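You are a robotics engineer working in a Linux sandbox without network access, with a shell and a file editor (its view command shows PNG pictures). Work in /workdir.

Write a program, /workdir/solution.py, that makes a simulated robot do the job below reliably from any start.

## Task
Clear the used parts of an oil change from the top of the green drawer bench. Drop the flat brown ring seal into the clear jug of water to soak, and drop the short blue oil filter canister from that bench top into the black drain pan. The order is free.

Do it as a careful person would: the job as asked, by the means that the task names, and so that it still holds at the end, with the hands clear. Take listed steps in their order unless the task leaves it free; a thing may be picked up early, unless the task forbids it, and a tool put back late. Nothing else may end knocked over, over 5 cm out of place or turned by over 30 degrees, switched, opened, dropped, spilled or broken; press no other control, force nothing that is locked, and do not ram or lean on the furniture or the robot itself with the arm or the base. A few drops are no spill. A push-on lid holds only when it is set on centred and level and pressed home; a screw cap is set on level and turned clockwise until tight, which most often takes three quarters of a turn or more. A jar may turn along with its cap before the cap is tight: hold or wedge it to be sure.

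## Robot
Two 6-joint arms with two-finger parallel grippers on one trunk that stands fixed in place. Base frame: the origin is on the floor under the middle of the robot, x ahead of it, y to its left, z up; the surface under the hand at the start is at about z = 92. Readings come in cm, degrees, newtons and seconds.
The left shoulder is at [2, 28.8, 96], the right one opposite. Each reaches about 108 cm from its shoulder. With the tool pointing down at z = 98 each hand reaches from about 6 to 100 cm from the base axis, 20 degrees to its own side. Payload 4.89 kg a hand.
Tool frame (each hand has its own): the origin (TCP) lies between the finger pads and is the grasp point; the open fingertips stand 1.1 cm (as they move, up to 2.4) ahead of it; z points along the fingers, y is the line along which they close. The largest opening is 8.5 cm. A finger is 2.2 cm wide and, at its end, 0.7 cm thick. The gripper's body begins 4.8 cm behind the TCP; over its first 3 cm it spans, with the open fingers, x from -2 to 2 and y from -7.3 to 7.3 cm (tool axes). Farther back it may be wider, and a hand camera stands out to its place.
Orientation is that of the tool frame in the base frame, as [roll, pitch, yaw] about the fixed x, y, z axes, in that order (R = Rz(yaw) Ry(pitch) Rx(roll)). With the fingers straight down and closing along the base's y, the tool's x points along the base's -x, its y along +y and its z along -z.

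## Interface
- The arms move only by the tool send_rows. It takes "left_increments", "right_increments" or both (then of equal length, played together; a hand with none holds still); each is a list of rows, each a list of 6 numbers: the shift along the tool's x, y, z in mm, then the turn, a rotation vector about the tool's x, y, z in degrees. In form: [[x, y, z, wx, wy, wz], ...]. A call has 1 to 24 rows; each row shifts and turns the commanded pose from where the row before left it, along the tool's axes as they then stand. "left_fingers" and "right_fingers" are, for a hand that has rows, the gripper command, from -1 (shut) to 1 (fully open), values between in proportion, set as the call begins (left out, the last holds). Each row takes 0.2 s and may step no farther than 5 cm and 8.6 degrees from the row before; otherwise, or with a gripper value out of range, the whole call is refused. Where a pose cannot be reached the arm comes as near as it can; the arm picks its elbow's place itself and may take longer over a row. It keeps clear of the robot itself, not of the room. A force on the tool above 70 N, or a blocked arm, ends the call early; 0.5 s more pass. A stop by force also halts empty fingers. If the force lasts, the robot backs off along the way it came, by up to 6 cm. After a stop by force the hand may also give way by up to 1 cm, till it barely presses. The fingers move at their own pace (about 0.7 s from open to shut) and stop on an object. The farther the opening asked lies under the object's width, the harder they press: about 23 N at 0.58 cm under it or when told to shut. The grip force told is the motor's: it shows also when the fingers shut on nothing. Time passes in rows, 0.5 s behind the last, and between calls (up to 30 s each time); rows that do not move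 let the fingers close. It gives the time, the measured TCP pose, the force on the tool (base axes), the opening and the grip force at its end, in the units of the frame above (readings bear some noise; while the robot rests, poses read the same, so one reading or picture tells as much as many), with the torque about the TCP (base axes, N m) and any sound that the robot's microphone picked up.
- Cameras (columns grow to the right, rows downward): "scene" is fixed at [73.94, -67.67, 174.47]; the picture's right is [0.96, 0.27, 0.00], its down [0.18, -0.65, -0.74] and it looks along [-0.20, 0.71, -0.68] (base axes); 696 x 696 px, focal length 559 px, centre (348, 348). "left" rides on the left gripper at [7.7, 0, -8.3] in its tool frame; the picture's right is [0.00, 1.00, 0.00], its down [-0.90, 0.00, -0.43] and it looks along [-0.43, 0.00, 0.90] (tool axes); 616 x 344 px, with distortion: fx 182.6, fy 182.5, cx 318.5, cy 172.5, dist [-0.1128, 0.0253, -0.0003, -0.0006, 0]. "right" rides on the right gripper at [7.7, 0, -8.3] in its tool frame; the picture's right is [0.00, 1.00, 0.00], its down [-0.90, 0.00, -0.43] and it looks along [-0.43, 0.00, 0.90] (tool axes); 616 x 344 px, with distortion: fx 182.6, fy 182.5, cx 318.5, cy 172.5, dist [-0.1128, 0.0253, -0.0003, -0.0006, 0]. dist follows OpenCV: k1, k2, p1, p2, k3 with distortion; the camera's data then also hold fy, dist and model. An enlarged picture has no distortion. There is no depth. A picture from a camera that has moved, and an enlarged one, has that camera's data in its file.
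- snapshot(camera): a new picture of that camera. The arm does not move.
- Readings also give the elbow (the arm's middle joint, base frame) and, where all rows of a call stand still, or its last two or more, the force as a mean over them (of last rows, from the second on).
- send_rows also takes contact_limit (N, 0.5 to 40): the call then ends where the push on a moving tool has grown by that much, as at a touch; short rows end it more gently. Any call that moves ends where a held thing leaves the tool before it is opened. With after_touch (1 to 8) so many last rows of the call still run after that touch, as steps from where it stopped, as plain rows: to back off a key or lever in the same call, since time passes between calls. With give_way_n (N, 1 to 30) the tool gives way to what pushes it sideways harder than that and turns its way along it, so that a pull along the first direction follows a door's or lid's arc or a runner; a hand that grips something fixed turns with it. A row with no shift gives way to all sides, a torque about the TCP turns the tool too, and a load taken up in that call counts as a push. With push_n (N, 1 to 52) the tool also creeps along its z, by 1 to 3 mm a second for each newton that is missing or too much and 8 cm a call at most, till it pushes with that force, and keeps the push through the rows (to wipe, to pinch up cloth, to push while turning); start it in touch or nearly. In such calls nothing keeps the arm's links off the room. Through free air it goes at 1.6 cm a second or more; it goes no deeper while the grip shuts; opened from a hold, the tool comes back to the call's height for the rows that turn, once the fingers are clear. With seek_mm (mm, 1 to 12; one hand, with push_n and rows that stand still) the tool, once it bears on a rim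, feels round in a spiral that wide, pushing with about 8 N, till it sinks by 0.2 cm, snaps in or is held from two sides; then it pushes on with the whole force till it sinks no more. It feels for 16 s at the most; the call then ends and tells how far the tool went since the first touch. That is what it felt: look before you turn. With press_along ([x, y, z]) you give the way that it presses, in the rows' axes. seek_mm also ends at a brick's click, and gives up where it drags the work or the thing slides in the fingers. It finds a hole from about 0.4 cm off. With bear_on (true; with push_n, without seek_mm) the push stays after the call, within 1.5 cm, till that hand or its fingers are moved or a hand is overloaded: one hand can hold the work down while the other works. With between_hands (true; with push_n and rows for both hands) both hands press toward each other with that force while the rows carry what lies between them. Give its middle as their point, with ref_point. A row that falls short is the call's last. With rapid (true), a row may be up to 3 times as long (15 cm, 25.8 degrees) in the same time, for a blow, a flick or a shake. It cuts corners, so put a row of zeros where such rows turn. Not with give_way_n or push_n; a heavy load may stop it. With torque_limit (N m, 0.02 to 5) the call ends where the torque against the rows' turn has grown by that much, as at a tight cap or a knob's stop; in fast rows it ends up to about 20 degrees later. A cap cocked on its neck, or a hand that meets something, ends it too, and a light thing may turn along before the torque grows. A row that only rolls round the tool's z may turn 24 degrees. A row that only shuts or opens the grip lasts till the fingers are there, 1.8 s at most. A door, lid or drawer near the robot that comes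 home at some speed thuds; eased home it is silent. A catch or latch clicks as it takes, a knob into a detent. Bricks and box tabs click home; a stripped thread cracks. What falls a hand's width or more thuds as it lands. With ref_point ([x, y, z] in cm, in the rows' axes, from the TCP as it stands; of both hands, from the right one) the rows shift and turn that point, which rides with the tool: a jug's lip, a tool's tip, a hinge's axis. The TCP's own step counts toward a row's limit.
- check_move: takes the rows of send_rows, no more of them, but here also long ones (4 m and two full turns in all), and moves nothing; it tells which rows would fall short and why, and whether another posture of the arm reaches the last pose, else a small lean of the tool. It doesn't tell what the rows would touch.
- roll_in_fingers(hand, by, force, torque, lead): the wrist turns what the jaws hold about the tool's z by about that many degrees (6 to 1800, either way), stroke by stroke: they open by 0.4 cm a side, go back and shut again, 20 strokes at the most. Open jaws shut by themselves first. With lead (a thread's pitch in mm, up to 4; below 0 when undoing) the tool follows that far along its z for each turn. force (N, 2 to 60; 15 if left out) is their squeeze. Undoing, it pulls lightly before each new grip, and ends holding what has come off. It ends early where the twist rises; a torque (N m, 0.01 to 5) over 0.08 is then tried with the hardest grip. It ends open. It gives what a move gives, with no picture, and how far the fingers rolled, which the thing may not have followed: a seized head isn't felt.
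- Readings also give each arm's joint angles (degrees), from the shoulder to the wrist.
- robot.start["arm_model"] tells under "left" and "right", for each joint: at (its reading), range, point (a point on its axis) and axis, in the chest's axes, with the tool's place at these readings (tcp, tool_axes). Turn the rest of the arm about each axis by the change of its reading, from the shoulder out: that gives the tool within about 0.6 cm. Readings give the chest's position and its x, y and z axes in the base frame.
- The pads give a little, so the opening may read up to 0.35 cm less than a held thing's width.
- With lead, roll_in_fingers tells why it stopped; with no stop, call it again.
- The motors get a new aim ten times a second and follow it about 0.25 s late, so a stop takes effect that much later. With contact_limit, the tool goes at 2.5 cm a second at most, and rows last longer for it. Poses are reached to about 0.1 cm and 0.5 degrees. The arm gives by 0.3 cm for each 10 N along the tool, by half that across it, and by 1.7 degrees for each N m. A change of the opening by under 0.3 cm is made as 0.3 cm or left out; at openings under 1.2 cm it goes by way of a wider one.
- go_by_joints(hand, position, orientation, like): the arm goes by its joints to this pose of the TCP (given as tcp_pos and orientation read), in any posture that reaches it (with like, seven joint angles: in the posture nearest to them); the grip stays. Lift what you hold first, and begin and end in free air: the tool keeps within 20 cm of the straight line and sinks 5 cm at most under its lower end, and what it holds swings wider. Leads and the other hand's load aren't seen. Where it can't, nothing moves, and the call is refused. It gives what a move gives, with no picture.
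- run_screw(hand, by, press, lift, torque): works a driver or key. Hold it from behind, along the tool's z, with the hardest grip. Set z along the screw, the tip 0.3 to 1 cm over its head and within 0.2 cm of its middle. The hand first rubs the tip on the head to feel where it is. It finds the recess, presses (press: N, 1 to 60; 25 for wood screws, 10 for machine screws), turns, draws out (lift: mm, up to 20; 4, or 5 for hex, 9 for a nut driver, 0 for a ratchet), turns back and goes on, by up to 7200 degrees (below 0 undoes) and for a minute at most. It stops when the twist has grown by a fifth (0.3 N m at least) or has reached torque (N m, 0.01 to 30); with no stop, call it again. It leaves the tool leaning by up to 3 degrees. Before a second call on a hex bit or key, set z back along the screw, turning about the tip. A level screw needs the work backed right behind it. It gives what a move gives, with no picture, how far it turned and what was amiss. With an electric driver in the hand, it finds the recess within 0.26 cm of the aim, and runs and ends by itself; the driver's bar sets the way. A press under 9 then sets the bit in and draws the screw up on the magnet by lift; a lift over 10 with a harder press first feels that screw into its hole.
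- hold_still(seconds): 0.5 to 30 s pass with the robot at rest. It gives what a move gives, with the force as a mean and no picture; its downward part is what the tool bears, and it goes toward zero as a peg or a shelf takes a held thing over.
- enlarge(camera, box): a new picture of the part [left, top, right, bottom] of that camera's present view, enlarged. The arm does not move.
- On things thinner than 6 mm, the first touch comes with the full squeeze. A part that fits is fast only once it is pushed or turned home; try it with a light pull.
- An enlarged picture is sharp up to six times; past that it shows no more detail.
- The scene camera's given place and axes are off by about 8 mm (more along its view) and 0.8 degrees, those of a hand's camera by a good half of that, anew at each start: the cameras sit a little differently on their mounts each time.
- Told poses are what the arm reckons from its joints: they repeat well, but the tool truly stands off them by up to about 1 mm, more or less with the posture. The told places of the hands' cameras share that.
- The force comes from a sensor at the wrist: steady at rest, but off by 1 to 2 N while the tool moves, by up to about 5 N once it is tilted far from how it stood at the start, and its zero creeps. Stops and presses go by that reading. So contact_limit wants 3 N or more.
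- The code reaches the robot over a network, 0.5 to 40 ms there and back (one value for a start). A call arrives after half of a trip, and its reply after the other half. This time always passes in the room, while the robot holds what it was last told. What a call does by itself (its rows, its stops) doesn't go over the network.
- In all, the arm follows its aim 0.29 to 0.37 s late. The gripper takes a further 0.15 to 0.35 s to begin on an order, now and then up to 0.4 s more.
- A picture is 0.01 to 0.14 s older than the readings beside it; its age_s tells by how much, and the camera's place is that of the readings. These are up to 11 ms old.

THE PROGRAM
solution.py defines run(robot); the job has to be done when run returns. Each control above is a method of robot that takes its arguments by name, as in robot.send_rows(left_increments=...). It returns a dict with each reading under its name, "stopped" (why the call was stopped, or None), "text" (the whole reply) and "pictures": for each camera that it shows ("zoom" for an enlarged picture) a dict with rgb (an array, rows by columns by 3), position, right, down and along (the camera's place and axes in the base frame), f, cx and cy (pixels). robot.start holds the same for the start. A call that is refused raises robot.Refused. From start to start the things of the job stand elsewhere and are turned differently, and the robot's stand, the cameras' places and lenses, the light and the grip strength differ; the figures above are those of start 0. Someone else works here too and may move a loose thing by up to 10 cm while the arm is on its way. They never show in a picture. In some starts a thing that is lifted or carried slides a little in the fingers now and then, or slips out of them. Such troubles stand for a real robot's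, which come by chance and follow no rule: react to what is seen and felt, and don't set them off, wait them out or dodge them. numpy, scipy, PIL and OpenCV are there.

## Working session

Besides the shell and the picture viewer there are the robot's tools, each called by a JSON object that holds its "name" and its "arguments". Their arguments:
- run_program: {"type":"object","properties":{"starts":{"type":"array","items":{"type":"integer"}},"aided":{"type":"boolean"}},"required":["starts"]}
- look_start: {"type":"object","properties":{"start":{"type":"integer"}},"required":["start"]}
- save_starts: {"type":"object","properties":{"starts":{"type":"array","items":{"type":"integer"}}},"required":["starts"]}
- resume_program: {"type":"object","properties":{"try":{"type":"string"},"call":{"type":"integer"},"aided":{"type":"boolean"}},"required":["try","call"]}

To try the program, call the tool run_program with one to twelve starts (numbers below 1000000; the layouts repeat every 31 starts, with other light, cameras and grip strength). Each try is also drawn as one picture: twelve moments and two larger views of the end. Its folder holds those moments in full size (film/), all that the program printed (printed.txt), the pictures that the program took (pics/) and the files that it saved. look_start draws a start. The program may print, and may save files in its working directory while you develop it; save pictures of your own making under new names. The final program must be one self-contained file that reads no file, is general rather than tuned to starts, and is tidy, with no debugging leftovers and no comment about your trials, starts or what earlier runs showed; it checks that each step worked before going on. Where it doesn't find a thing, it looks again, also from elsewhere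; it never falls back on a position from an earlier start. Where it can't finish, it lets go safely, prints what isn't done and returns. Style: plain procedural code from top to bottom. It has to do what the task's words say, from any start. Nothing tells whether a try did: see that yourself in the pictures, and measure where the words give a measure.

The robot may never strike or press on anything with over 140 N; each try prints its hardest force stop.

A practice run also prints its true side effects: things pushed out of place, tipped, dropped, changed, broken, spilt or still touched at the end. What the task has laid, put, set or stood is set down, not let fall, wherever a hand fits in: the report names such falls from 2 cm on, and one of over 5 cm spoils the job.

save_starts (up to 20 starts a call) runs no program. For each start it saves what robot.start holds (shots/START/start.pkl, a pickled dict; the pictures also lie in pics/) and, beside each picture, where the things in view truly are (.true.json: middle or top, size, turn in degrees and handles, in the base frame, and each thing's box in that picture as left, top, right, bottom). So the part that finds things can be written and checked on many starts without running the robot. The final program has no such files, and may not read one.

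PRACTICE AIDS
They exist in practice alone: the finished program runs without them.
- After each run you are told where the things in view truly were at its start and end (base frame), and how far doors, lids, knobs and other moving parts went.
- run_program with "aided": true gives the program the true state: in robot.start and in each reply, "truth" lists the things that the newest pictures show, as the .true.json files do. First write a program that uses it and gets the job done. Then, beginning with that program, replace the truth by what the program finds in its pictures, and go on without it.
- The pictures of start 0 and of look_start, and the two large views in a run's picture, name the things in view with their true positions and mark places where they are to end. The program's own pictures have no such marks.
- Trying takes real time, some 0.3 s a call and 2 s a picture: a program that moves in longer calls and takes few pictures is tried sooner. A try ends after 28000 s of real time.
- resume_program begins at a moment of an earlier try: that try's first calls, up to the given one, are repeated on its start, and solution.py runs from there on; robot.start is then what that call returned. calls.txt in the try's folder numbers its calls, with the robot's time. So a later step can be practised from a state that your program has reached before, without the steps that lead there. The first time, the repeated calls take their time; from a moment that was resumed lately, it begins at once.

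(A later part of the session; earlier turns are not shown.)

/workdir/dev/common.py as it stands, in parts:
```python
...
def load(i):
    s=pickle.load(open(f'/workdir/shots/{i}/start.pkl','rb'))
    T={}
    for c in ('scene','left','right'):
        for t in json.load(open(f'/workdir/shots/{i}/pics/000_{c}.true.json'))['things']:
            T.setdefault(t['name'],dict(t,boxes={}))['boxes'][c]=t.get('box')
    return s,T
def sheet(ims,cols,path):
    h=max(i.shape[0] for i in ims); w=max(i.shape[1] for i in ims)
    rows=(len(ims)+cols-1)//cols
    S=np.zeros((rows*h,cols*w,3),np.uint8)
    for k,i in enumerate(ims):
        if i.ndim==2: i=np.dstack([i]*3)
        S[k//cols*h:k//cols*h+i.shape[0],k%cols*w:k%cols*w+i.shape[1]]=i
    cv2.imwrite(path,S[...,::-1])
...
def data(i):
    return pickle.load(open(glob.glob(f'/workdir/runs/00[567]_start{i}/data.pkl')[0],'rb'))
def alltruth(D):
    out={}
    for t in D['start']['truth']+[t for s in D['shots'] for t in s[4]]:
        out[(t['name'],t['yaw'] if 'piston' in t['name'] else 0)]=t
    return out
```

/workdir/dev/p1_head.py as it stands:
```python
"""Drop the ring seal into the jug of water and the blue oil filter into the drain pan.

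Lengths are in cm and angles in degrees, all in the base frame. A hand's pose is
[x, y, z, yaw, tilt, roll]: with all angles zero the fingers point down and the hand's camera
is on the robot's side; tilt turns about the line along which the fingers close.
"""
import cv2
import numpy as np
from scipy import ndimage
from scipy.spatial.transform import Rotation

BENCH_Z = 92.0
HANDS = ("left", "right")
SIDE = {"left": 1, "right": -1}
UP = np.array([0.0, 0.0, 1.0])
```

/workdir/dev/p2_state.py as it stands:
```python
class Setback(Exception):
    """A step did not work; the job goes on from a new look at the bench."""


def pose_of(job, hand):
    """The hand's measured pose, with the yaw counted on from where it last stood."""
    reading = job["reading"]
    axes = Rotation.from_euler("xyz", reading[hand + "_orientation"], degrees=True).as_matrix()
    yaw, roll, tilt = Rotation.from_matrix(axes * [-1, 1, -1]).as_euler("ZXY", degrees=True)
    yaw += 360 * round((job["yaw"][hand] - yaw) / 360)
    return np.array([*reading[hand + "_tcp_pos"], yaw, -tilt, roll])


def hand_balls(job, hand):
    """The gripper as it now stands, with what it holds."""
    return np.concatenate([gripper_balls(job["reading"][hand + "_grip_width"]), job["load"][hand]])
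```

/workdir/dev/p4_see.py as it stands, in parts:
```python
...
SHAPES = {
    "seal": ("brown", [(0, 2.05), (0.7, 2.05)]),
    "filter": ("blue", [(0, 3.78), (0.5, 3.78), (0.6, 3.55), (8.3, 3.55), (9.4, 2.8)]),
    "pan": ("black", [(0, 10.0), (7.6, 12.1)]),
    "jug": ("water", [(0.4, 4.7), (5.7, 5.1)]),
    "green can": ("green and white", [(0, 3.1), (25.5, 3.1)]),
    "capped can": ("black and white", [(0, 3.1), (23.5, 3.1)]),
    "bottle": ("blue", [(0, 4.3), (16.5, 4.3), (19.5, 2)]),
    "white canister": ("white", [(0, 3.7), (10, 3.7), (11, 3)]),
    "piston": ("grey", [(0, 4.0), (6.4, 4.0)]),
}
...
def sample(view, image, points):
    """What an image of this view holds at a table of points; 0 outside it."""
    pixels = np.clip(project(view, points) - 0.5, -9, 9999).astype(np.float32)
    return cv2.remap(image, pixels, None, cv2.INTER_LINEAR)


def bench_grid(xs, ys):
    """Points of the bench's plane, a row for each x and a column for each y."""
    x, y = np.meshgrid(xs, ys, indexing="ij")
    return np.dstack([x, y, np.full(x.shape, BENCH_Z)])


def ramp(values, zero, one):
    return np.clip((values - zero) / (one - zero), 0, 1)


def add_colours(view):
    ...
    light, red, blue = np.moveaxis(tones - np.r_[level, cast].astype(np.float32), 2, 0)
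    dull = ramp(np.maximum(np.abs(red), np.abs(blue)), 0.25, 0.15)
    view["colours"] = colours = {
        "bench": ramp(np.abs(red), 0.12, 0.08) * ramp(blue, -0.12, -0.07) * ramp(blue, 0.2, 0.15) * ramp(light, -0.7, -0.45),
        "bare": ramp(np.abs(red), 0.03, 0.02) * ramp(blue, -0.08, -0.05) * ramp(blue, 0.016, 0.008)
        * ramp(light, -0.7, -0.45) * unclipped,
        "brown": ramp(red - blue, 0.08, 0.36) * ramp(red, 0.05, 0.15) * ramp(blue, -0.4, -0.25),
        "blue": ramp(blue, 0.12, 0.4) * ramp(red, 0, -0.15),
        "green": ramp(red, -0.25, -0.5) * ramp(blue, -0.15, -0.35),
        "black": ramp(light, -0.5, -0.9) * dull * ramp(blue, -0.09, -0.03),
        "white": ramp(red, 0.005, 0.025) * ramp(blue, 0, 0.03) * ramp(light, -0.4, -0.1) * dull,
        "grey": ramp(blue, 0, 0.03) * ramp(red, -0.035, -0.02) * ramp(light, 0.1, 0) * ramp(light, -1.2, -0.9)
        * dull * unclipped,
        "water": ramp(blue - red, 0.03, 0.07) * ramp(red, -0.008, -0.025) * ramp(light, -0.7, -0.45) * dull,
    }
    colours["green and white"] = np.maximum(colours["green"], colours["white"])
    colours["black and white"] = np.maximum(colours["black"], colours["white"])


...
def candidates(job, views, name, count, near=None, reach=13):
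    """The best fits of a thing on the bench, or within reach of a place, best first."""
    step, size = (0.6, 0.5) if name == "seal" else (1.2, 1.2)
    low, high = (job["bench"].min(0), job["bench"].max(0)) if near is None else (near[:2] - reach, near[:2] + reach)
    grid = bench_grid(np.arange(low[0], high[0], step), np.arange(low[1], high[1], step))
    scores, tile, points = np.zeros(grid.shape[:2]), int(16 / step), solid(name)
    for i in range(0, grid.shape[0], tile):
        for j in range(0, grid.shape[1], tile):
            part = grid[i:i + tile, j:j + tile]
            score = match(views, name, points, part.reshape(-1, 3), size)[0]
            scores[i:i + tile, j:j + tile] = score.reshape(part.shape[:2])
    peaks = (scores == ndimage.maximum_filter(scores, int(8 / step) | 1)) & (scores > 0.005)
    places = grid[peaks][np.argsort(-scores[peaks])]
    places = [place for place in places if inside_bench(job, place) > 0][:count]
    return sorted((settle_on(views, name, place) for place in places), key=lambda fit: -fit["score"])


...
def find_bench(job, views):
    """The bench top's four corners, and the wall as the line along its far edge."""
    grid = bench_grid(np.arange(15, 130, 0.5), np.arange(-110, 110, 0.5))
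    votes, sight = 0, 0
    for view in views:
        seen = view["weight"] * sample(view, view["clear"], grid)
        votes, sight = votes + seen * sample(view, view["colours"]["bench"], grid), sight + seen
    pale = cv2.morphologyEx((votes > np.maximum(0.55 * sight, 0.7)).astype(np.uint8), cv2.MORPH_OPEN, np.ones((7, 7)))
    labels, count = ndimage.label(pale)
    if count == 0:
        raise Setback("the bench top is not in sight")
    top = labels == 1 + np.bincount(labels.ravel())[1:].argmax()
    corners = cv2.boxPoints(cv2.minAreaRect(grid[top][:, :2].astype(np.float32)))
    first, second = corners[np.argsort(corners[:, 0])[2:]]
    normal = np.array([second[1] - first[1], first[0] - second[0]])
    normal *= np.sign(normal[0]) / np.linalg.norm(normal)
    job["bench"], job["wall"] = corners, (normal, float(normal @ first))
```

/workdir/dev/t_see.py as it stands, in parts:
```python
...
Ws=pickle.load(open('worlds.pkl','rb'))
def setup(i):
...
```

```bash
cd /workdir/dev; cat common.py mot.py t_see.py t_rep.py t_feas.py; cat ../solution.py
```

```text
import pickle, json, numpy as np, cv2
def load(i):
    s=pickle.load(open(f'/workdir/shots/{i}/start.pkl','rb'))
    T={}
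    for c in ('scene','left','right'):
        for t in json.load(open(f'/workdir/shots/{i}/pics/000_{c}.true.json'))['things']:
            T.setdefault(t['name'],dict(t,boxes={}))['boxes'][c]=t.get('box')
    return s,T
def sheet(ims,cols,path):
    h=max(i.shape[0] for i in ims); w=max(i.shape[1] for i in ims)
    rows=(len(ims)+cols-1)//cols
    S=np.zeros((rows*h,cols*w,3),np.uint8)
    for k,i in enumerate(ims):
        if i.ndim==2: i=np.dstack([i]*3)
        S[k//cols*h:k//cols*h+i.shape[0],k%cols*w:k%cols*w+i.shape[1]]=i
    cv2.imwrite(path,S[...,::-1])
def rd(p): return cv2.imread(p)[...,::-1].copy()
def pic(path):
    d=json.load(open(path+'.json'))
    d={k:(np.array(v) if isinstance(v,list) else v) for k,v in d.items()}
    d['rgb']=rd(path+'.png'); return d
import glob
def data(i):
    return pickle.load(open(glob.glob(f'/workdir/runs/00[567]_start{i}/data.pkl')[0],'rb'))
def alltruth(D):
    out={}
    for t in D['start']['truth']+[t for s in D['shots'] for t in s[4]]:
        out[(t['name'],t['yaw'] if 'piston' in t['name'] else 0)]=t
    return out
import numpy as np, cv2, pickle, time
from scipy.spatial.transform import Rotation as Rot
def pose(r,h):
    return np.array(r[h+'_tcp_pos'],float), Rot.from_euler('xyz',r[h+'_orientation'],degrees=True).as_matrix()
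def tool(yaw=0,tilt=0,flip=False):
    R=Rot.from_euler('z',yaw,degrees=True).as_matrix()@Rot.from_euler('y',-tilt,degrees=True).as_matrix()@np.diag([-1.,1,-1])
    return R@np.diag([-1.,-1,1]) if flip else R
def rows_to(p0,R0,p1,R1,step=4.5,turn=8):
    rv=Rot.from_matrix(R0.T@R1).as_rotvec()
    n=max(1,int(np.ceil(max(np.linalg.norm(p1-p0)/step,np.degrees(np.linalg.norm(rv))/turn))))
    out=[];R=R0
    for i in range(n):
        out.append([*(R.T@(p1-p0)*10/n),*np.degrees(rv/n)]);R=R@Rot.from_rotvec(rv/n).as_matrix()
    return [[float(v) for v in r] for r in out]
def go(robot,st,h,p,R,f=None,step=4.5,**k):
    p0,R0=pose(st,h); rows=rows_to(p0,R0,np.array(p,float),R,step)
    if f is not None: k[h+'_fingers']=f
    for i in range(0,len(rows),24):
        st=robot.send_rows(**{h+'_increments':rows[i:i+24]},**k)
        if st['stopped']: print('STOP',st['stopped']);break
    return st
def box(pic,P,half):
    d=np.array(P)-pic['position'];z=d@pic['along'];x,y=d@pic['right']/z,d@pic['down']/z
    if 'dist' in pic:
        r2=x*x+y*y;k=1+pic['dist'][0]*r2+pic['dist'][1]*r2*r2;x*=k;y*=k
    u,v=pic['cx']+pic['f']*x,pic['cy']+pic['f']*y;s=pic['f']*half/z
    H,W=pic['rgb'].shape[:2]
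    return [int(max(0,u-s)),int(max(0,v-s)),int(min(W,u+s)),int(min(H,v+s))]
from geo import *
import time,sys
exec(''.join(open(f).read() for f in ('p1_head.py','p2_state.py','p3_plan.py','p4_see.py')))
Ws=pickle.load(open('worlds.pkl','rb'))
def setup(i):
    D=data(i)
    job=dict(base={'left':np.array([6,42,96.]),'right':np.array([6,-42,96.])},yaw={'left':0,'right':0},load={h:np.zeros((0,4)) for h in HANDS})
    shots=[('S',c,D['start']['pictures'][c],D['start']) for c in ('scene','left','right')]+[s[:4] for s in D['shots']]
    job['camera error']={}
    for h in HANDS:
        sh=[]
        for tag,c,p,st in shots[:7]:
            if c==h: job['reading']=st; sh.append((p,pose_of(job,h)))
        job['camera error'][h]=camera_error(sh)
    views=[]
    for tag,c,p,st in shots:
        job['reading']=st; views.append(make_view(job,c,p))
    return job,views
if __name__=='__main__':
  np.set_printoptions(precision=2,suppress=True,linewidth=200)
  out={}
  for i in range(int(sys.argv[1]),31,int(sys.argv[2])):
    t=time.time(); job,views=setup(i); W=Ws[i]; V=views[:7]
    find_bench(job,V); r=dict(err=job['camera error'],bench=job['bench'],wall=job['wall'])
    for n in SHAPES: r[n]=candidates(job,V,n,8 if n=='piston' else 3)
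    r['J']=candidates(job,views[7:8],'jug',1,np.r_[W['jug'],92]); r['JZ']=candidates(job,views[8:9],'jug',1,np.r_[W['jug'],92])
    r['t']=time.time()-t; out[i]=r
  pickle.dump(out,open(f'see{sys.argv[1]}.pkl','wb'))
import pickle,numpy as np
np.set_printoptions(precision=2,suppress=True,linewidth=220)
Ws=pickle.load(open('worlds.pkl','rb')); R={**pickle.load(open('see0.pkl','rb')),**pickle.load(open('see1.pkl','rb'))}
E=np.array([R[i]['err'][h] for i in R for h in ('left','right')]); print('cam err',E.mean(0),E.std(0),np.abs(E).max(0),'time',np.mean([r['t'] for r in R.values()]))
w=np.array([[ (R[i]['wall'][1])/R[i]['wall'][0][0]-Ws[i]['back'],np.degrees(R[i]['wall'][0][1]),*np.ptp(R[i]['bench'],axis=0)] for i in R]); print('wall',w.mean(0),w.min(0),w.max(0))
for n,k in (('seal','seal'),('filter','filter'),('pan','pan'),('jug','jug'),('J','jug'),('JZ','jug'),('green can','gcan'),('capped can','wcan'),('bottle','bottle'),('white canister','wfilter'),('piston','pistons')):
    good=[];bad=[];miss=[]
    for i in sorted(R):
        T=np.atleast_2d(Ws[i][k]); hit=set()
        for rank,c in enumerate(R[i][n]):
            d=c['at'][:2]-T; j=np.linalg.norm(d,axis=1).argmin()
            if np.linalg.norm(d[j])<2.5 and j not in hit:
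                hit.add(j); good.append([*d[j],c['score'],c['share'],i])
                if rank>=len(T): miss.append((i,'rank',rank))
            else: bad.append([c['score'],c['share'],i])
        if len(hit)<len(T): miss.append((i,len(T)-len(hit)))
    g=np.array(good);b=np.array(bad+[[0,0,-1]])
    print('%-10s'%n,'bias',g[:,:2].mean(0),'sd',g[:,:2].std(0),'max',np.abs(g[:,:2]).max(0),'score',np.percentile(g[:,2],[0,10,50]),'q',np.percentile(g[:,3],[0,10,50]),'| false score',np.sort(b[:,0])[-3:],'q',np.sort(b[:,1])[-3:],miss)
from geo import *
import time
exec(open('p1_head.py').read()+open('p3_plan.py').read())
def world(i):
    T=alltruth(data(i%31)); w=np.array(T[('white grease can',0)]['centre'][:2]); sp=min(t['centre'][0] for k,t in T.items() if 'spanner' in k[0])
    j=T[('top-up jug',0)]; a=np.radians(j['yaw']); jc=np.array(j['centre'][:2])-1.55*np.array([np.cos(a),np.sin(a)])
    return dict(back=sp+3,jug=jc,jugyaw=j['yaw'],pan=np.array(T[('drain pan',0)]['centre'][:2]),filter=np.array(T[('spin-on oil filter',0)]['centre'][:2]),seal=np.array(T[('shaft seal',0)]['centre'][:2]),
      wcan=w,gcan=w+[.31,-23.13],bottle=w+[-.19,-80.49],pistons=[w+d for d in ([1.39,-57.48],[1.19,-12.18],[.6,9.12],[1.31,-45.18])],wfilter=w+[0.3,-68.3])
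def obstacles(job):
    W=job['W']
    return [('jug',*W['jug'],-99,10.2,14.5),('pan',*W['pan'],9.5,12.5,7.6),('c',*W['wcan'],-99,3.2,23.5),('c',*W['gcan'],-99,3.2,25.5),('c',*W['bottle'],-99,5.5,22),('c',*W['wfilter'],-99,3.8,11.5)]+[('c',*p,-99,4,6.4) for p in W['pistons']]
if __name__=='__main__':
  pickle.dump([world(i) for i in range(31)],open('worlds.pkl','wb'))
  for i in range(31):
    W=world(i); job=dict(W=W,base={'left':np.array([6,42,96.]),'right':np.array([6,-42,96.])},wall=(np.array([1,0]),W['back']))
    G=np.array([[*W['filter'],98.2,y,t,0] for y in range(-260,260,10) for t in range(-60,61,5)],float)
    out=[]
    for h in HANDS:
        gap,sl=room_left(job,h,G,gripper_balls(8.5))
        c=unease(gap,sl)+np.abs(G[:,4])*0.03+np.abs(G[:,3])*0.003; k=c.argmin()
        out.append('%s yaw %4d tilt %3d gap %4.1f slack %4.1f c %5.1f'%(h[0],G[k,3],G[k,4],gap[k],sl[k],c[k]))
    print(i,W['filter'],' | '.join(out))
import numpy as np, cv2, pickle, time
from scipy.spatial.transform import Rotation as Rot
def pose(r,h):
    return np.array(r[h+'_tcp_pos'],float), Rot.from_euler('xyz',r[h+'_orientation'],degrees=True).as_matrix()
def tool(yaw=0,tilt=0,flip=False):
    R=Rot.from_euler('z',yaw,degrees=True).as_matrix()@Rot.from_euler('y',-tilt,degrees=True).as_matrix()@np.diag([-1.,1,-1])
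    return R@np.diag([-1.,-1,1]) if flip else R
def rows_to(p0,R0,p1,R1,step=4.5,turn=8):
    rv=Rot.from_matrix(R0.T@R1).as_rotvec()
    n=max(1,int(np.ceil(max(np.linalg.norm(p1-p0)/step,np.degrees(np.linalg.norm(rv))/turn))))
    out=[];R=R0
    for i in range(n):
        out.append([*(R.T@(p1-p0)*10/n),*np.degrees(rv/n)]);R=R@Rot.from_rotvec(rv/n).as_matrix()
    return [[float(v) for v in r] for r in out]
def go(robot,st,h,p,R,f=None,step=4.5,**k):
    p0,R0=pose(st,h); rows=rows_to(p0,R0,np.array(p,float),R,step)
    if f is not None: k[h+'_fingers']=f
    for i in range(0,len(rows),24):
        st=robot.send_rows(**{h+'_increments':rows[i:i+24]},**k)
        if st['stopped']: print('STOP',st['stopped']);break
    return st
def box(pic,P,half):
    d=np.array(P)-pic['position'];z=d@pic['along'];x,y=d@pic['right']/z,d@pic['down']/z
    if 'dist' in pic:
        r2=x*x+y*y;k=1+pic['dist'][0]*r2+pic['dist'][1]*r2*r2;x*=k;y*=k
    u,v=pic['cx']+pic['f']*x,pic['cy']+pic['f']*y;s=pic['f']*half/z
    H,W=pic['rgb'].shape[:2]
    return [int(max(0,u-s)),int(max(0,v-s)),int(min(W,u+s)),int(min(H,v+s))]
def both(robot,st,L,R):
    pl,Rl=pose(st,'left');pr,Rr=pose(st,'right')
    a=rows_to(pl,Rl,np.array(L[0],float),L[1]);b=rows_to(pr,Rr,np.array(R[0],float),R[1])
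    n=max(len(a),len(b))+2
    a+=[[0]*6]*(n-len(a));b+=[[0]*6]*(n-len(b))
    st=robot.send_rows(left_increments=a,right_increments=b)
    if st['stopped']: print(st['stopped'])
    return st
def run(robot):
    st=robot.start
    D={'start':st,'shots':[]}
    truth=list(st['truth'])
    def snap(c,tag):
        r=robot.snapshot(camera=c); truth.extend(r['truth'])
        D['shots'].append((tag,c,r['pictures'][c],{k:v for k,v in st.items() if k not in('pictures','truth','text')},r['truth']))
        return r['pictures'][c]
    st=both(robot,st,([50,42,132],tool(0,0)),([50,-42,132],tool(0,0)))
    snap('left','A');snap('right','A')
    st=both(robot,st,([66,20,132],tool(0,22)),([66,-20,132],tool(0,22)))
    snap('left','B');snap('right','B')
    j=[t for t in D['shots'][-1][4]+truth if t['name']=='top-up jug'][0]
    a=np.radians(j['yaw']);c=np.array(j['centre'])-1.55*np.array([np.cos(a),np.sin(a),0])
    st=both(robot,st,([c[0],c[1],122],tool(0,0)),([40,-45,132],tool(0,0)))
    p=snap('left','J')
    r=robot.enlarge(camera='left',box=box(p,c+[0,0,3],10))
    D['shots'].append(('JZ','left',r['pictures']['zoom'],D['shots'][-1][3],r['truth']))
    pickle.dump(D,open('data.pkl','wb'))
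```

View /workdir/start0/pics/000_scene.png

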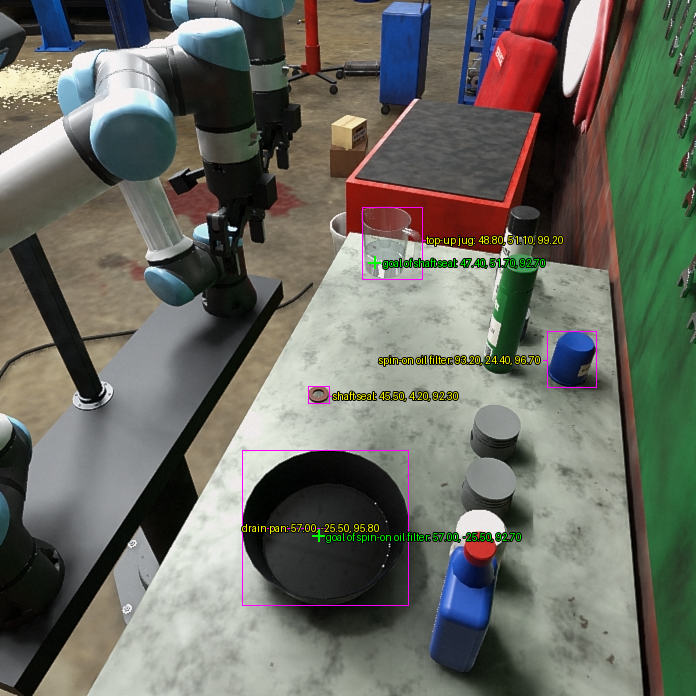

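```bash
cd /workdir/dev; cat geo.py; ls ../runs | head -50; cat ../runs/005_start0/calls.txt; python3 -c "
import pickle,numpy as np
np.set_printoptions(precision=1,suppress=True,linewidth=200)
W=pickle.load(open('worlds.pkl','rb'))
for i,w in enumerate(W): print(i,'back',round(w['back'],1),'F',w['filter'],'S',w['seal'],'J',w['jug'],'P',w['pan'],'g',w['gcan'])
"
```

```text
from common import *
def project(pic,P):
    d=np.asarray(P,float)-pic['position'];z=d@pic['along'];z=np.where(z>1e-3,z,np.nan)
    x,y=d@pic['right']/z,d@pic['down']/z
    if 'dist' in pic:
        k1,k2,p1,p2,k3=pic['dist'];r2=x*x+y*y;k=1+r2*(k1+r2*(k2+r2*k3))
        x,y=x*k+2*p1*x*y+p2*(r2+2*x*x),y*k+p1*(r2+2*y*y)+2*p2*x*y
    return np.stack([pic['cx']+pic['f']*x,pic['cy']+pic.get('fy',pic['f'])*y],-1)
def warp(pic,P,im=None):
    uv=np.nan_to_num(project(pic,P)-0.5,nan=-99).astype(np.float32)
    return cv2.remap(pic['rgb'] if im is None else im,uv[...,0],uv[...,1],cv2.INTER_LINEAR)
003_start0
004_start0
005_start0
005_start1
005_start10
005_start11
005_start2
005_start3
005_start4
005_start5
005_start6
005_start7
005_start8
005_start9
006_start12
006_start13
006_start14
006_start15
006_start16
006_start17
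006_start18
006_start19
006_start20
006_start21
006_start22
006_start23
007_start24
007_start25
007_start26
007_start27
007_start28
007_start29
007_start30
1 2.9 s send_rows
2 2.9 s snapshot
3 2.9 s snapshot
4 5.3 s send_rows
5 5.3 s snapshot
6 5.3 s snapshot
7 8.2 s send_rows
8 8.2 s snapshot
9 8.2 s enlarge
0 back 102.9 F [93.2 24.4] S [45.5  4.2] J [47.4 51.7] P [ 57.  -25.5] g [79.2 23.7]
1 back 108.0 F [73.9 10.2] S [45.  -9.2] J [57.5  9.8] P [ 57.6 -39.7] g [84.2  0.8]
2 back 97.9 F [92.8 -3.7] S [47.9 12.7] J [62.1 16. ] P [ 58.  -11.6] g [90.1  7. ]
3 back 102.9 F [63.  -1.5] S [62.3 14.5] J [68.1 32.6] P [ 54.2 -29.5] g [85.9 12. ]
4 back 103.0 F [ 92.3 -13.1] S [53.3 -5. ] J [46.5 12.2] P [ 56.9 -23.6] g [75.6 17. ]
5 back 107.9 F [73.9 20. ] S [50.8 19.6] J [70.7 43.8] P [ 64.7 -34.4] g [84.2 18.4]
6 back 98.0 F [53.6 17.5] S [62.8 14.2] J [43.4 45.7] P [47.7 -7.1] g [74.2 19.8]
7 back 108.0 F [96.6 -3.4] S [41.8 11.4] J [54.6 52.5] P [ 53.3 -11.8] g [84.2 21.6]
8 back 97.9 F [58.2 -1.1] S [33.8 17.8] J [57.3 21.4] P [ 47.9 -32.9] g [74.2  4.4]
9 back 103.0 F [91.  8.] S [38.1 12. ] J [59.2 58.4] P [ 47.  -14.8] g [79.2 25.7]
10 back 103.0 F [ 96.1 -12.4] S [65.5  1.9] J [52.  33.6] P [ 55.9 -42.1] g [79.2  2.9]
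11 back 97.9 F [78.6 -9.2] S [47.3  3.6] J [60.8 20. ] P [ 65.2 -40.5] g [91.  7.]
12 back 103.0 F [94.7  5.2] S [55.8 10.9] J [55.1 28.1] P [ 52.1 -17. ] g [79.2 20.2]
13 back 97.9 F [60.   7.9] S [40.4  6.6] J [52.  38.2] P [ 53.2 -15. ] g [74.2 10.7]
14 back 107.9 F [75.2  0.6] S [42.1 -6.9] J [62.6 47.5] P [ 60.  -37.9] g [84.2 11.4]
15 back 103.0 F [76.9 -5.6] S [60.8  4. ] J [41.7 35. ] P [ 56.6 -34.9] g [79.2  4.6]
16 back 103.0 F [79.9  2.7] S [40.5  2.3] J [55.9 41.4] P [ 68.1 -19.9] g [90. 12.]
17 back 102.9 F [71.4 -3. ] S [38.9 21.5] J [53.4 32.4] P [ 54.2 -46.9] g [75.9  7. ]
18 back 103.0 F [65.3 19.2] S [55.4 12.5] J [66.1 41.8] P [ 50.9 -16.5] g [79.2 24.1]
19 back 102.9 F [95.8 10.2] S [41.1 35.3] J [56.2 52.7] P [ 52.1 -12.3] g [79.2 28.8]
20 back 98.0 F [91.8 -3. ] S [31.6 25.5] J [57.4 14.3] P [ 47.4 -32.4] g [74.2 18.1]
21 back 108.0 F [99.3 -7.7] S [41.  27.8] J [65.6 27.6] P [ 52.1 -20.2] g [84.2 16.1]
22 back 103.0 F [84.3 14.7] S [62.7 13.3] J [60.2 29.2] P [ 52.7 -20.4] g [79.2 24.9]
23 back 103.0 F [84.2 -3.1] S [65.3  0. ] J [63.2 15.1] P [ 70.7 -41.2] g [95.5  7. ]
24 back 108.0 F [98.9  4.2] S [ 41.  -13.6] J [58.2 20.3] P [ 60.8 -48.1] g [84.2  1.4]
25 back 97.9 F [72.8  0.6] S [57.5 -0.9] J [46.8 23.5] P [ 64.6 -38.2] g [87.3 12. ]
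26 back 103.0 F [ 94.4 -15.1] S [49.5 -8.2] J [56.4  9.1] P [ 52.5 -34.5] g [79.2  1.5]
27 back 108.0 F [84.6  5.4] S [56.3 13.9] J [63.9 45.9] P [60.1 -8.2] g [97.3 17. ]
28 back 107.9 F [71.8 23.9] S [45.9 15.8] J [52.9 34. ] P [ 52.8 -36.2] g [84.2 18.9]
29 back 97.9 F [74.3 17.6] S [49.2 23.5] J [45.1 40.2] P [ 54.6 -12. ] g [83.7 17. ]
30 back 102.9 F [85.8 -3.5] S [38.6 -5.8] J [63.5 19.7] P [ 69.9 -39.4] g [92.4  7. ]
```

```bash
cd /workdir/dev; cat > t_v2.py <<'E'
from geo import *
ims=[]
for i in (2,23,25,16):
    D=data(i)
    for tag,c,p,st,tr in D['shots']:
        if tag=='B': ims.append(cv2.resize(p['rgb'][:230,100:540],None,fx=1.8,fy=1.8,interpolation=cv2.INTER_CUBIC))
sheet(ims,2,'a.png')
for k,t in alltruth(data(2)).items():
    if 'spanner' not in k[0]: print(k,t['centre'],t['size'],t['yaw'])
E
python3 t_v2.py
```

```text
('shaft seal', 0) [47.9, 12.7, 92.3] [4.2, 4.0, 0.7] 113.0
('top-up jug', 0) [63.4, 16.8, 99.2] [17.3, 12.0, 14.5] 31.0
('spin-on oil filter', 0) [92.8, -3.7, 96.7] [7.6, 7.6, 9.4] 15.0
('drain pan', 0) [58.0, -11.6, 95.8] [25.0, 23.8, 7.6] 66.0
('white grease can', 0) [89.8, 30.1, 103.7] [6.4, 6.1, 23.5] -83.0
('contact spray can', 0) [90.1, 7.0, 104.7] [6.4, 6.1, 25.5] -104.0
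('engine piston', -99.0) [90.9, 17.9, 95.2] [8.0, 8.0, 6.4] -99.0
```

View /workdir/dev/a.png

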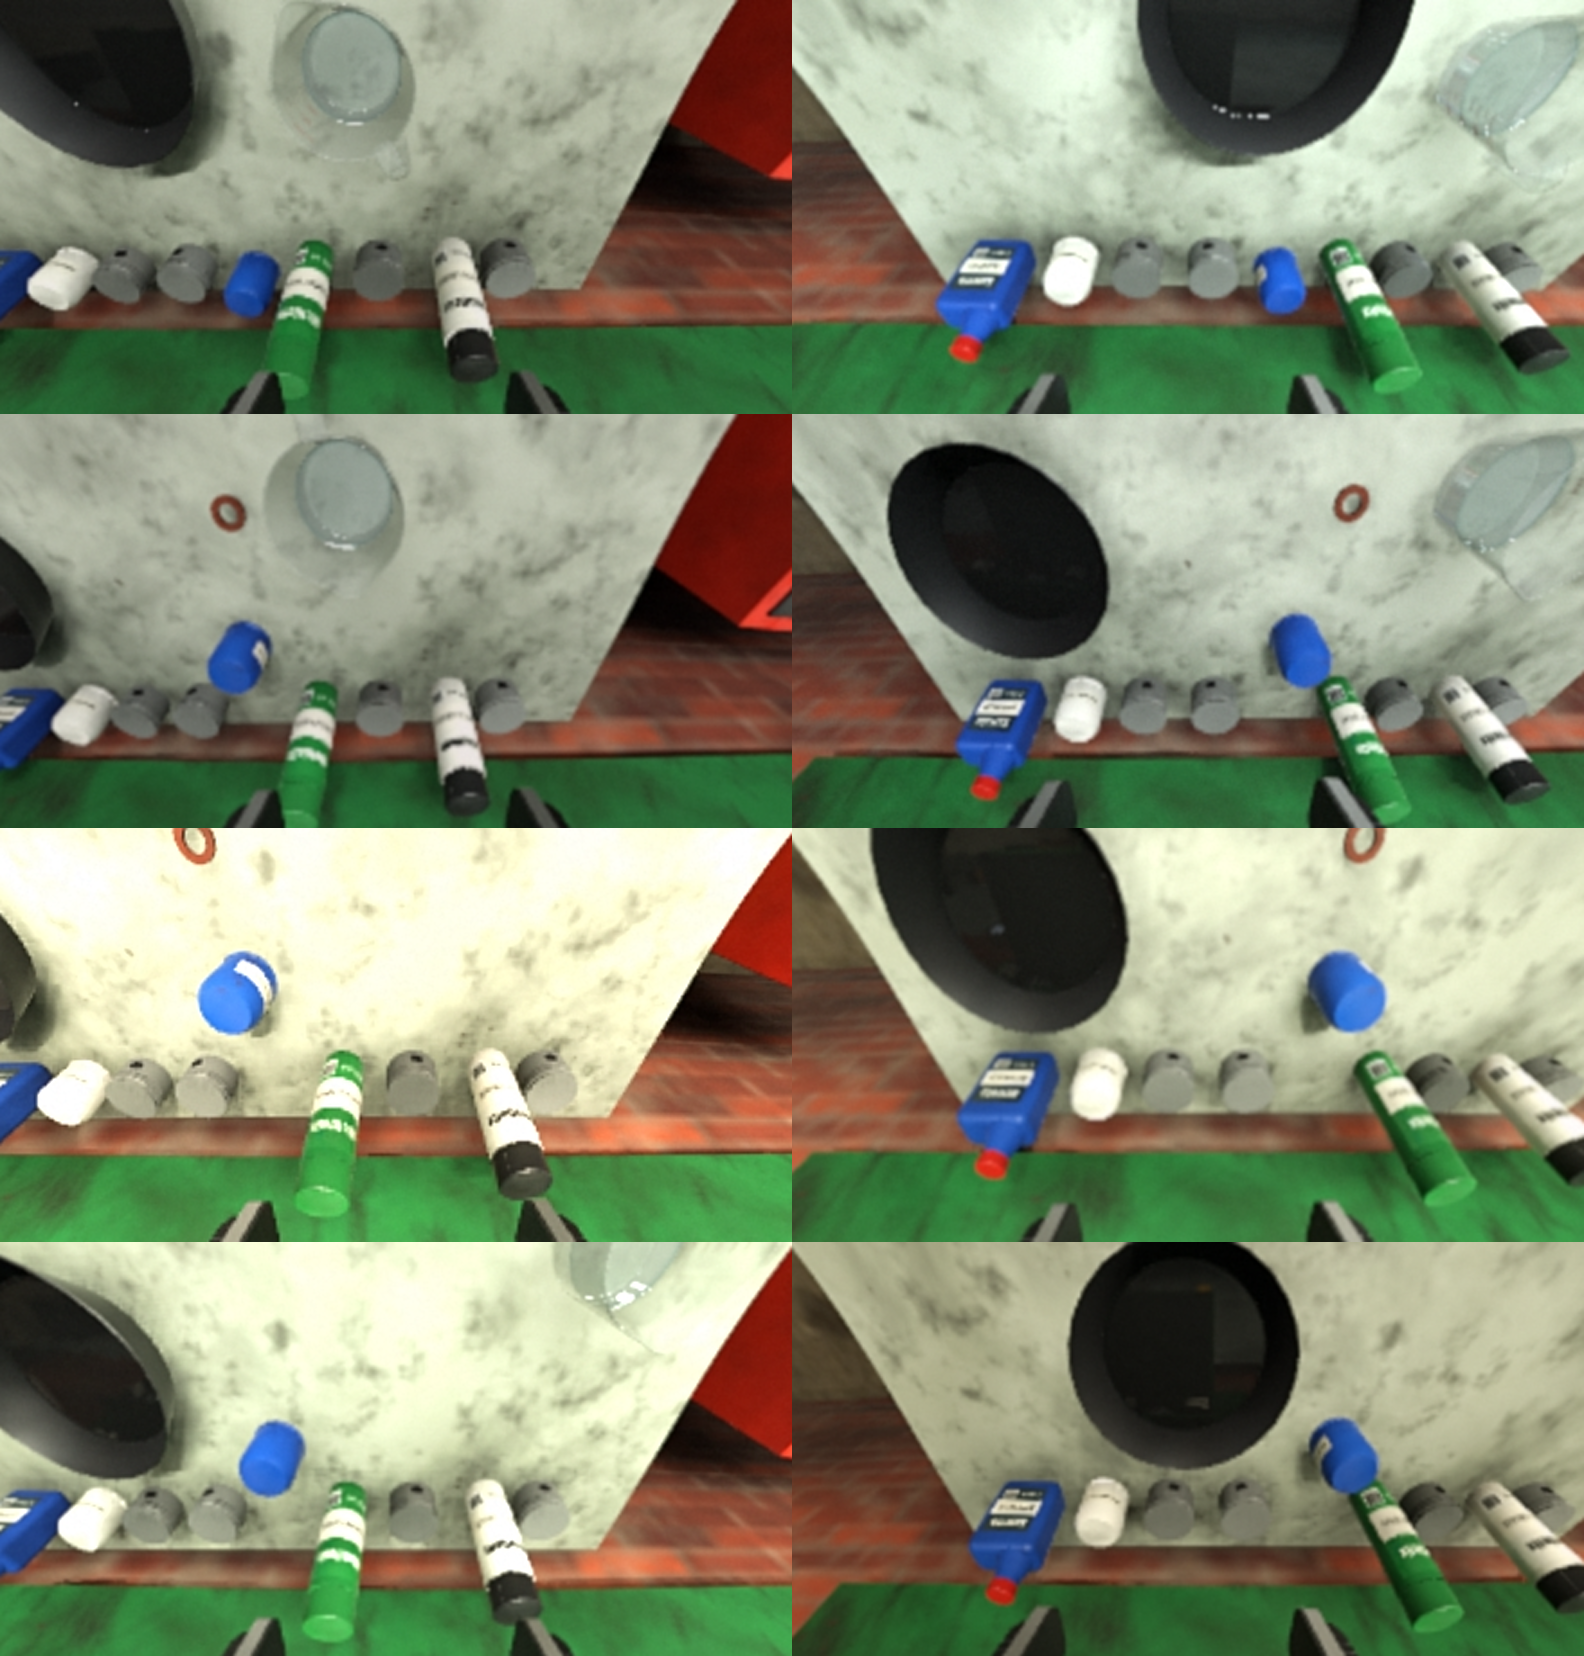

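```bash
cd /workdir/dev; python3 - <<'E'
s=open('p4_see.py').read()
s=s.replace('''    "green can": ("green and white", [(0, 3.1), (25.5, 3.1)]),
    "capped can": ("black and white", [(0, 3.1), (23.5, 3.1)]),
    "bottle": ("blue", [(0, 4.3), (16.5, 4.3), (19.5, 2)]),
    "white canister": ("white", [(0, 3.7), (10, 3.7), (11, 3)]),
''','''    "bottle": ("red", [(19.6, 1.7), (22, 1.7)]),
    "capped can": ("black", [(19, 3.0), (23.5, 3.0)]),
    "white canister": ("white", [(0, 3.7), (10, 3.7), (11, 3)]),
    "green can": ("green and white", [(0, 3.1), (25.5, 3.1)]),
''')
s=s.replace('''    colours["black and white"] = np.maximum(colours["black"], colours["white"])\n''','')
s=s.replace('''        "green": ramp''','''        "red": ramp(red, 0.6, 1.1),
        "green": ramp''')
s=s.replace('''(0.6, 0.5) if name == "seal" else''','''(0.6, 0.5) if SHAPES[name][1][0][1] < 2.5 else''')
s=s[:s.index('    corners = cv2.boxPoints')]+'''    job["bench"] = cv2.boxPoints(cv2.minAreaRect(grid[top][:, :2].astype(np.float32)))
    x, y = np.where(top, grid[..., 0], 0).max(0)[top.any(0)], grid[0, top.any(0), 1]
    half = len(y) // 2
    normal = np.array([1, -np.median((x[-half:] - x[:half]) / (y[-half:] - y[:half]))])
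    normal /= np.linalg.norm(normal)
    job["wall"] = normal, float(np.median(x * normal[0] + y * normal[1]))
'''
open('p4_see.py','w').write(s)
E
(OMP_NUM_THREADS=1 python3 t_see.py 0 2 & OMP_NUM_THREADS=1 python3 t_see.py 1 2; wait); python3 t_rep.py
```

```text
cam err [ 0.02 -0.04  0.04] [0.33 0.25 0.43] [0.76 0.62 1.36] time 4.47753737049718
wall [ -1.06  -0.    70.71 124.84] [ -8.64 -10.45  69.5  123.  ] [  0.63   4.98  75.   132.5 ]
seal       bias [ 0.04 -0.13] sd [0.18 0.2 ] max [0.52 0.49] score [1.82 2.4  3.25] q [0.94 0.98 1.  ] | false score [0.26 0.29 0.31] q [0.63 0.67 0.76] []
filter     bias [-0.04 -0.08] sd [0.25 0.21] max [0.58 0.6 ] score [0.99 1.67 3.1 ] q [0.82 0.91 1.  ] | false score [0.45 0.49 0.67] q [0.74 0.75 0.78] []
pan        bias [ 0.16 -0.19] sd [0.23 0.21] max [0.62 0.58] score [1.62 1.78 2.16] q [0.79 0.88 0.93] | false score [0.01 0.01 0.02] q [0.25 0.26 0.32] []
jug        bias [ 0.14 -0.08] sd [0.23 0.23] max [0.62 0.5 ] score [0.27 0.42 0.94] q [0.52 0.61 0.79] | false score [0.1  0.1  0.11] q [0.47 0.49 0.5 ] []
J          bias [-0.05 -0.07] sd [0.17 0.15] max [0.35 0.39] score [0.91 0.96 0.99] q [0.97 0.99 1.  ] | false score [0] q [0] []
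JZ         bias [0.02 0.01] sd [0.17 0.15] max [0.43 0.4 ] score [0.95 0.99 1.  ] q [0.98 1.   1.  ] | false score [0] q [0] []
green can  bias [-0.07  0.09] sd [0.32 0.23] max [0.78 0.58] score [0.16 0.22 0.85] q [0.48 0.55 0.77] | false score [0.44 0.45 0.48] q [0.65 0.71 0.72] [(2, 'rank', 2), (11, 'rank', 2), (23, 'rank', 2), (27, 'rank', 1), (30, 'rank', 2)]
capped can bias [ 0.02 -0.26] sd [0.26 0.24] max [0.66 0.94] score [0.37 0.75 1.51] q [0.66 0.83 0.95] | false score [0.12 0.13 0.16] q [0.54 0.59 0.65] []
bottle     bias [0.45 1.36] sd [0.34 0.34] max [1.27 1.99] score [0.62 0.92 1.52] q [0.75 0.81 0.88] | false score [0.12 0.15 0.23] q [0.53 0.53 0.69] []
white canister bias [ 0.22 -0.18] sd [0.41 0.29] max [1.03 0.84] score [0.96 1.31 1.9 ] q [0.77 0.87 0.94] | false score [0.72 0.77 0.95] q [0.74 0.75 0.82] []
piston     bias [-0.01 -0.16] sd [0.35 0.27] max [1.03 0.77] score [0.19 0.89 1.94] q [0.45 0.77 0.92] | false score [0.29 0.29 0.39] q [0.6 0.6 0.6] [(9, 'rank', 4)]
```

```bash
cd /workdir/dev; cat > t_wall.py <<'E'
from t_see import *
ims=[];S={}
for i in range(31):
    job,views=setup(i); views=views[:7]
    grid = bench_grid(np.arange(15, 130, 0.5), np.arange(-110, 110, 0.5))
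    votes, sight = 0, 0
    for view in views:
        seen = view["weight"] * sample(view, view["clear"], grid)
        votes, sight = votes + seen * sample(view, view["colours"]["bench"], grid), sight + seen
    S[i]=(votes,sight)
    find_bench(job,views)
    n,o=job['wall']; e=o/n[0]-Ws[i]['back']; a=np.degrees(n[1])
    if abs(e)>1 or abs(a)>1:
        print(i,round(e,1),round(a,1))
        im=np.dstack([(255*votes/np.maximum(sight,0.1)).clip(0,255)]*3).astype(np.uint8)
        im[int((Ws[i]['back']-15)*2),::3]=(255,0,0)
        ims.append(im[20:,60:400])
pickle.dump(S,open('votes.pkl','wb'))
sheet(ims[:12],4,'a.png')
E
OMP_NUM_THREADS=1 python3 t_wall.py
```

```text
0 -2.8 5.0
2 -1.7 0.9
9 -1.2 1.3
12 -0.9 1.8
14 -0.5 1.4
21 -2.5 -0.5
23 -4.7 -7.3
25 -1.0 -0.5
28 -1.2 2.7
30 -8.6 -10.4
```

View /workdir/dev/a.png

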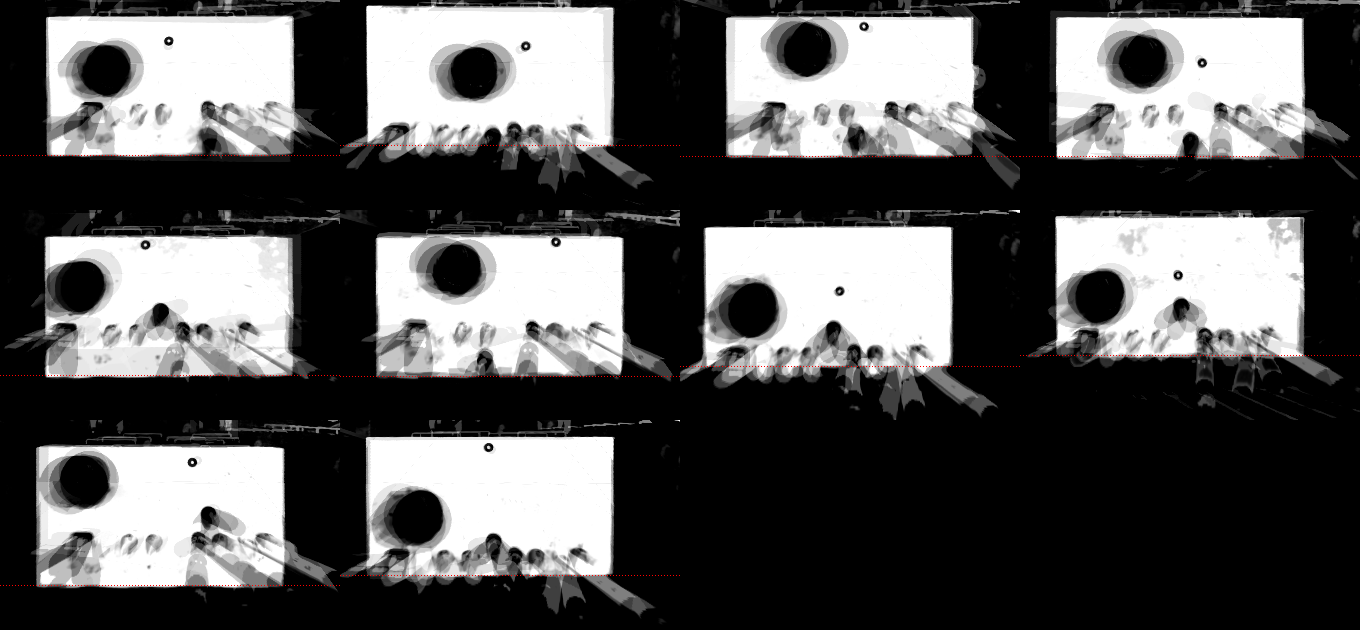

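```bash
cd /workdir/dev; python3 - <<'E'
s=open('p4_see.py').read()
s=s[:s.index('    x, y = np.where(top, grid')]+'''    x, y = np.where(top, grid[..., 0], np.inf).min(0)[top.any(0)], grid[0, top.any(0), 1]
    half = len(y) // 2
    normal = np.array([1, -np.median((x[-half:] - x[:half]) / (y[-half:] - y[:half]))])
    normal /= np.linalg.norm(normal)
    depth = np.round(2 * grid[:, top.any(0), :2] @ normal).clip(0).astype(int)
    profile = np.bincount(depth.ravel(), (votes / np.maximum(sight, 0.5))[:, top.any(0)].ravel())
    job["wall"] = normal, (np.argmax(profile[:-3] - profile[3:]) + 1.5) / 2
'''
open('p4_see.py','w').write(s)
E
(OMP_NUM_THREADS=1 python3 t_see.py 0 2 & OMP_NUM_THREADS=1 python3 t_see.py 1 2; wait); python3 t_rep.py | head -2; python3 -c "
import pickle,numpy as np
Ws=pickle.load(open('worlds.pkl','rb')); R={**pickle.load(open('see0.pkl','rb')),**pickle.load(open('see1.pkl','rb'))}
print([(i,round(R[i]['wall'][1]/R[i]['wall'][0][0]-Ws[i]['back'],1),round(np.degrees(R[i]['wall'][0][1]),1)) for i in sorted(R)])"
```

```text
cam err [ 0.02 -0.04  0.04] [0.33 0.25 0.43] [0.76 0.62 1.36] time 4.485553195399623
wall [ -7.64   0.02  70.71 124.84] [-84.25  -0.46  69.5  123.  ] [  1.35   0.46  75.   132.5 ]
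[(0, np.float64(-0.6), np.float64(0.5)), (1, np.float64(-0.2), np.float64(-0.0)), (2, np.float64(-79.6), np.float64(-0.5)), (3, np.float64(-0.2), np.float64(-0.0)), (4, np.float64(0.2), np.float64(-0.0)), (5, np.float64(1.4), np.float64(0.2)), (6, np.float64(0.8), np.float64(-0.0)), (7, np.float64(-0.2), np.float64(-0.0)), (8, np.float64(0.3), np.float64(-0.0)), (9, np.float64(0.2), np.float64(-0.0)), (10, np.float64(-0.2), np.float64(-0.0)), (11, np.float64(-79.1), np.float64(-0.5)), (12, np.float64(0.8), np.float64(-0.0)), (13, np.float64(0.4), np.float64(0.5)), (14, np.float64(0.3), np.float64(-0.0)), (15, np.float64(0.3), np.float64(0.5)), (16, np.float64(-0.2), np.float64(-0.5)), (17, np.float64(0.3), np.float64(-0.0)), (18, np.float64(-0.2), np.float64(-0.0)), (19, np.float64(0.3), np.float64(-0.0)), (20, np.float64(0.2), np.float64(-0.0)), (21, np.float64(-0.2), np.float64(0.5)), (22, np.float64(0.8), np.float64(0.4)), (23, np.float64(-84.2), np.float64(-0.0)), (24, np.float64(0.8), np.float64(-0.0)), (25, np.float64(0.3), np.float64(-0.0)), (26, np.float64(0.8), np.float64(-0.0)), (27, np.float64(0.3), np.float64(-0.5)), (28, np.float64(0.3), np.float64(-0.0)), (29, np.float64(-0.2), np.float64(-0.0)), (30, np.float64(-0.2), np.float64(-0.0))]
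```

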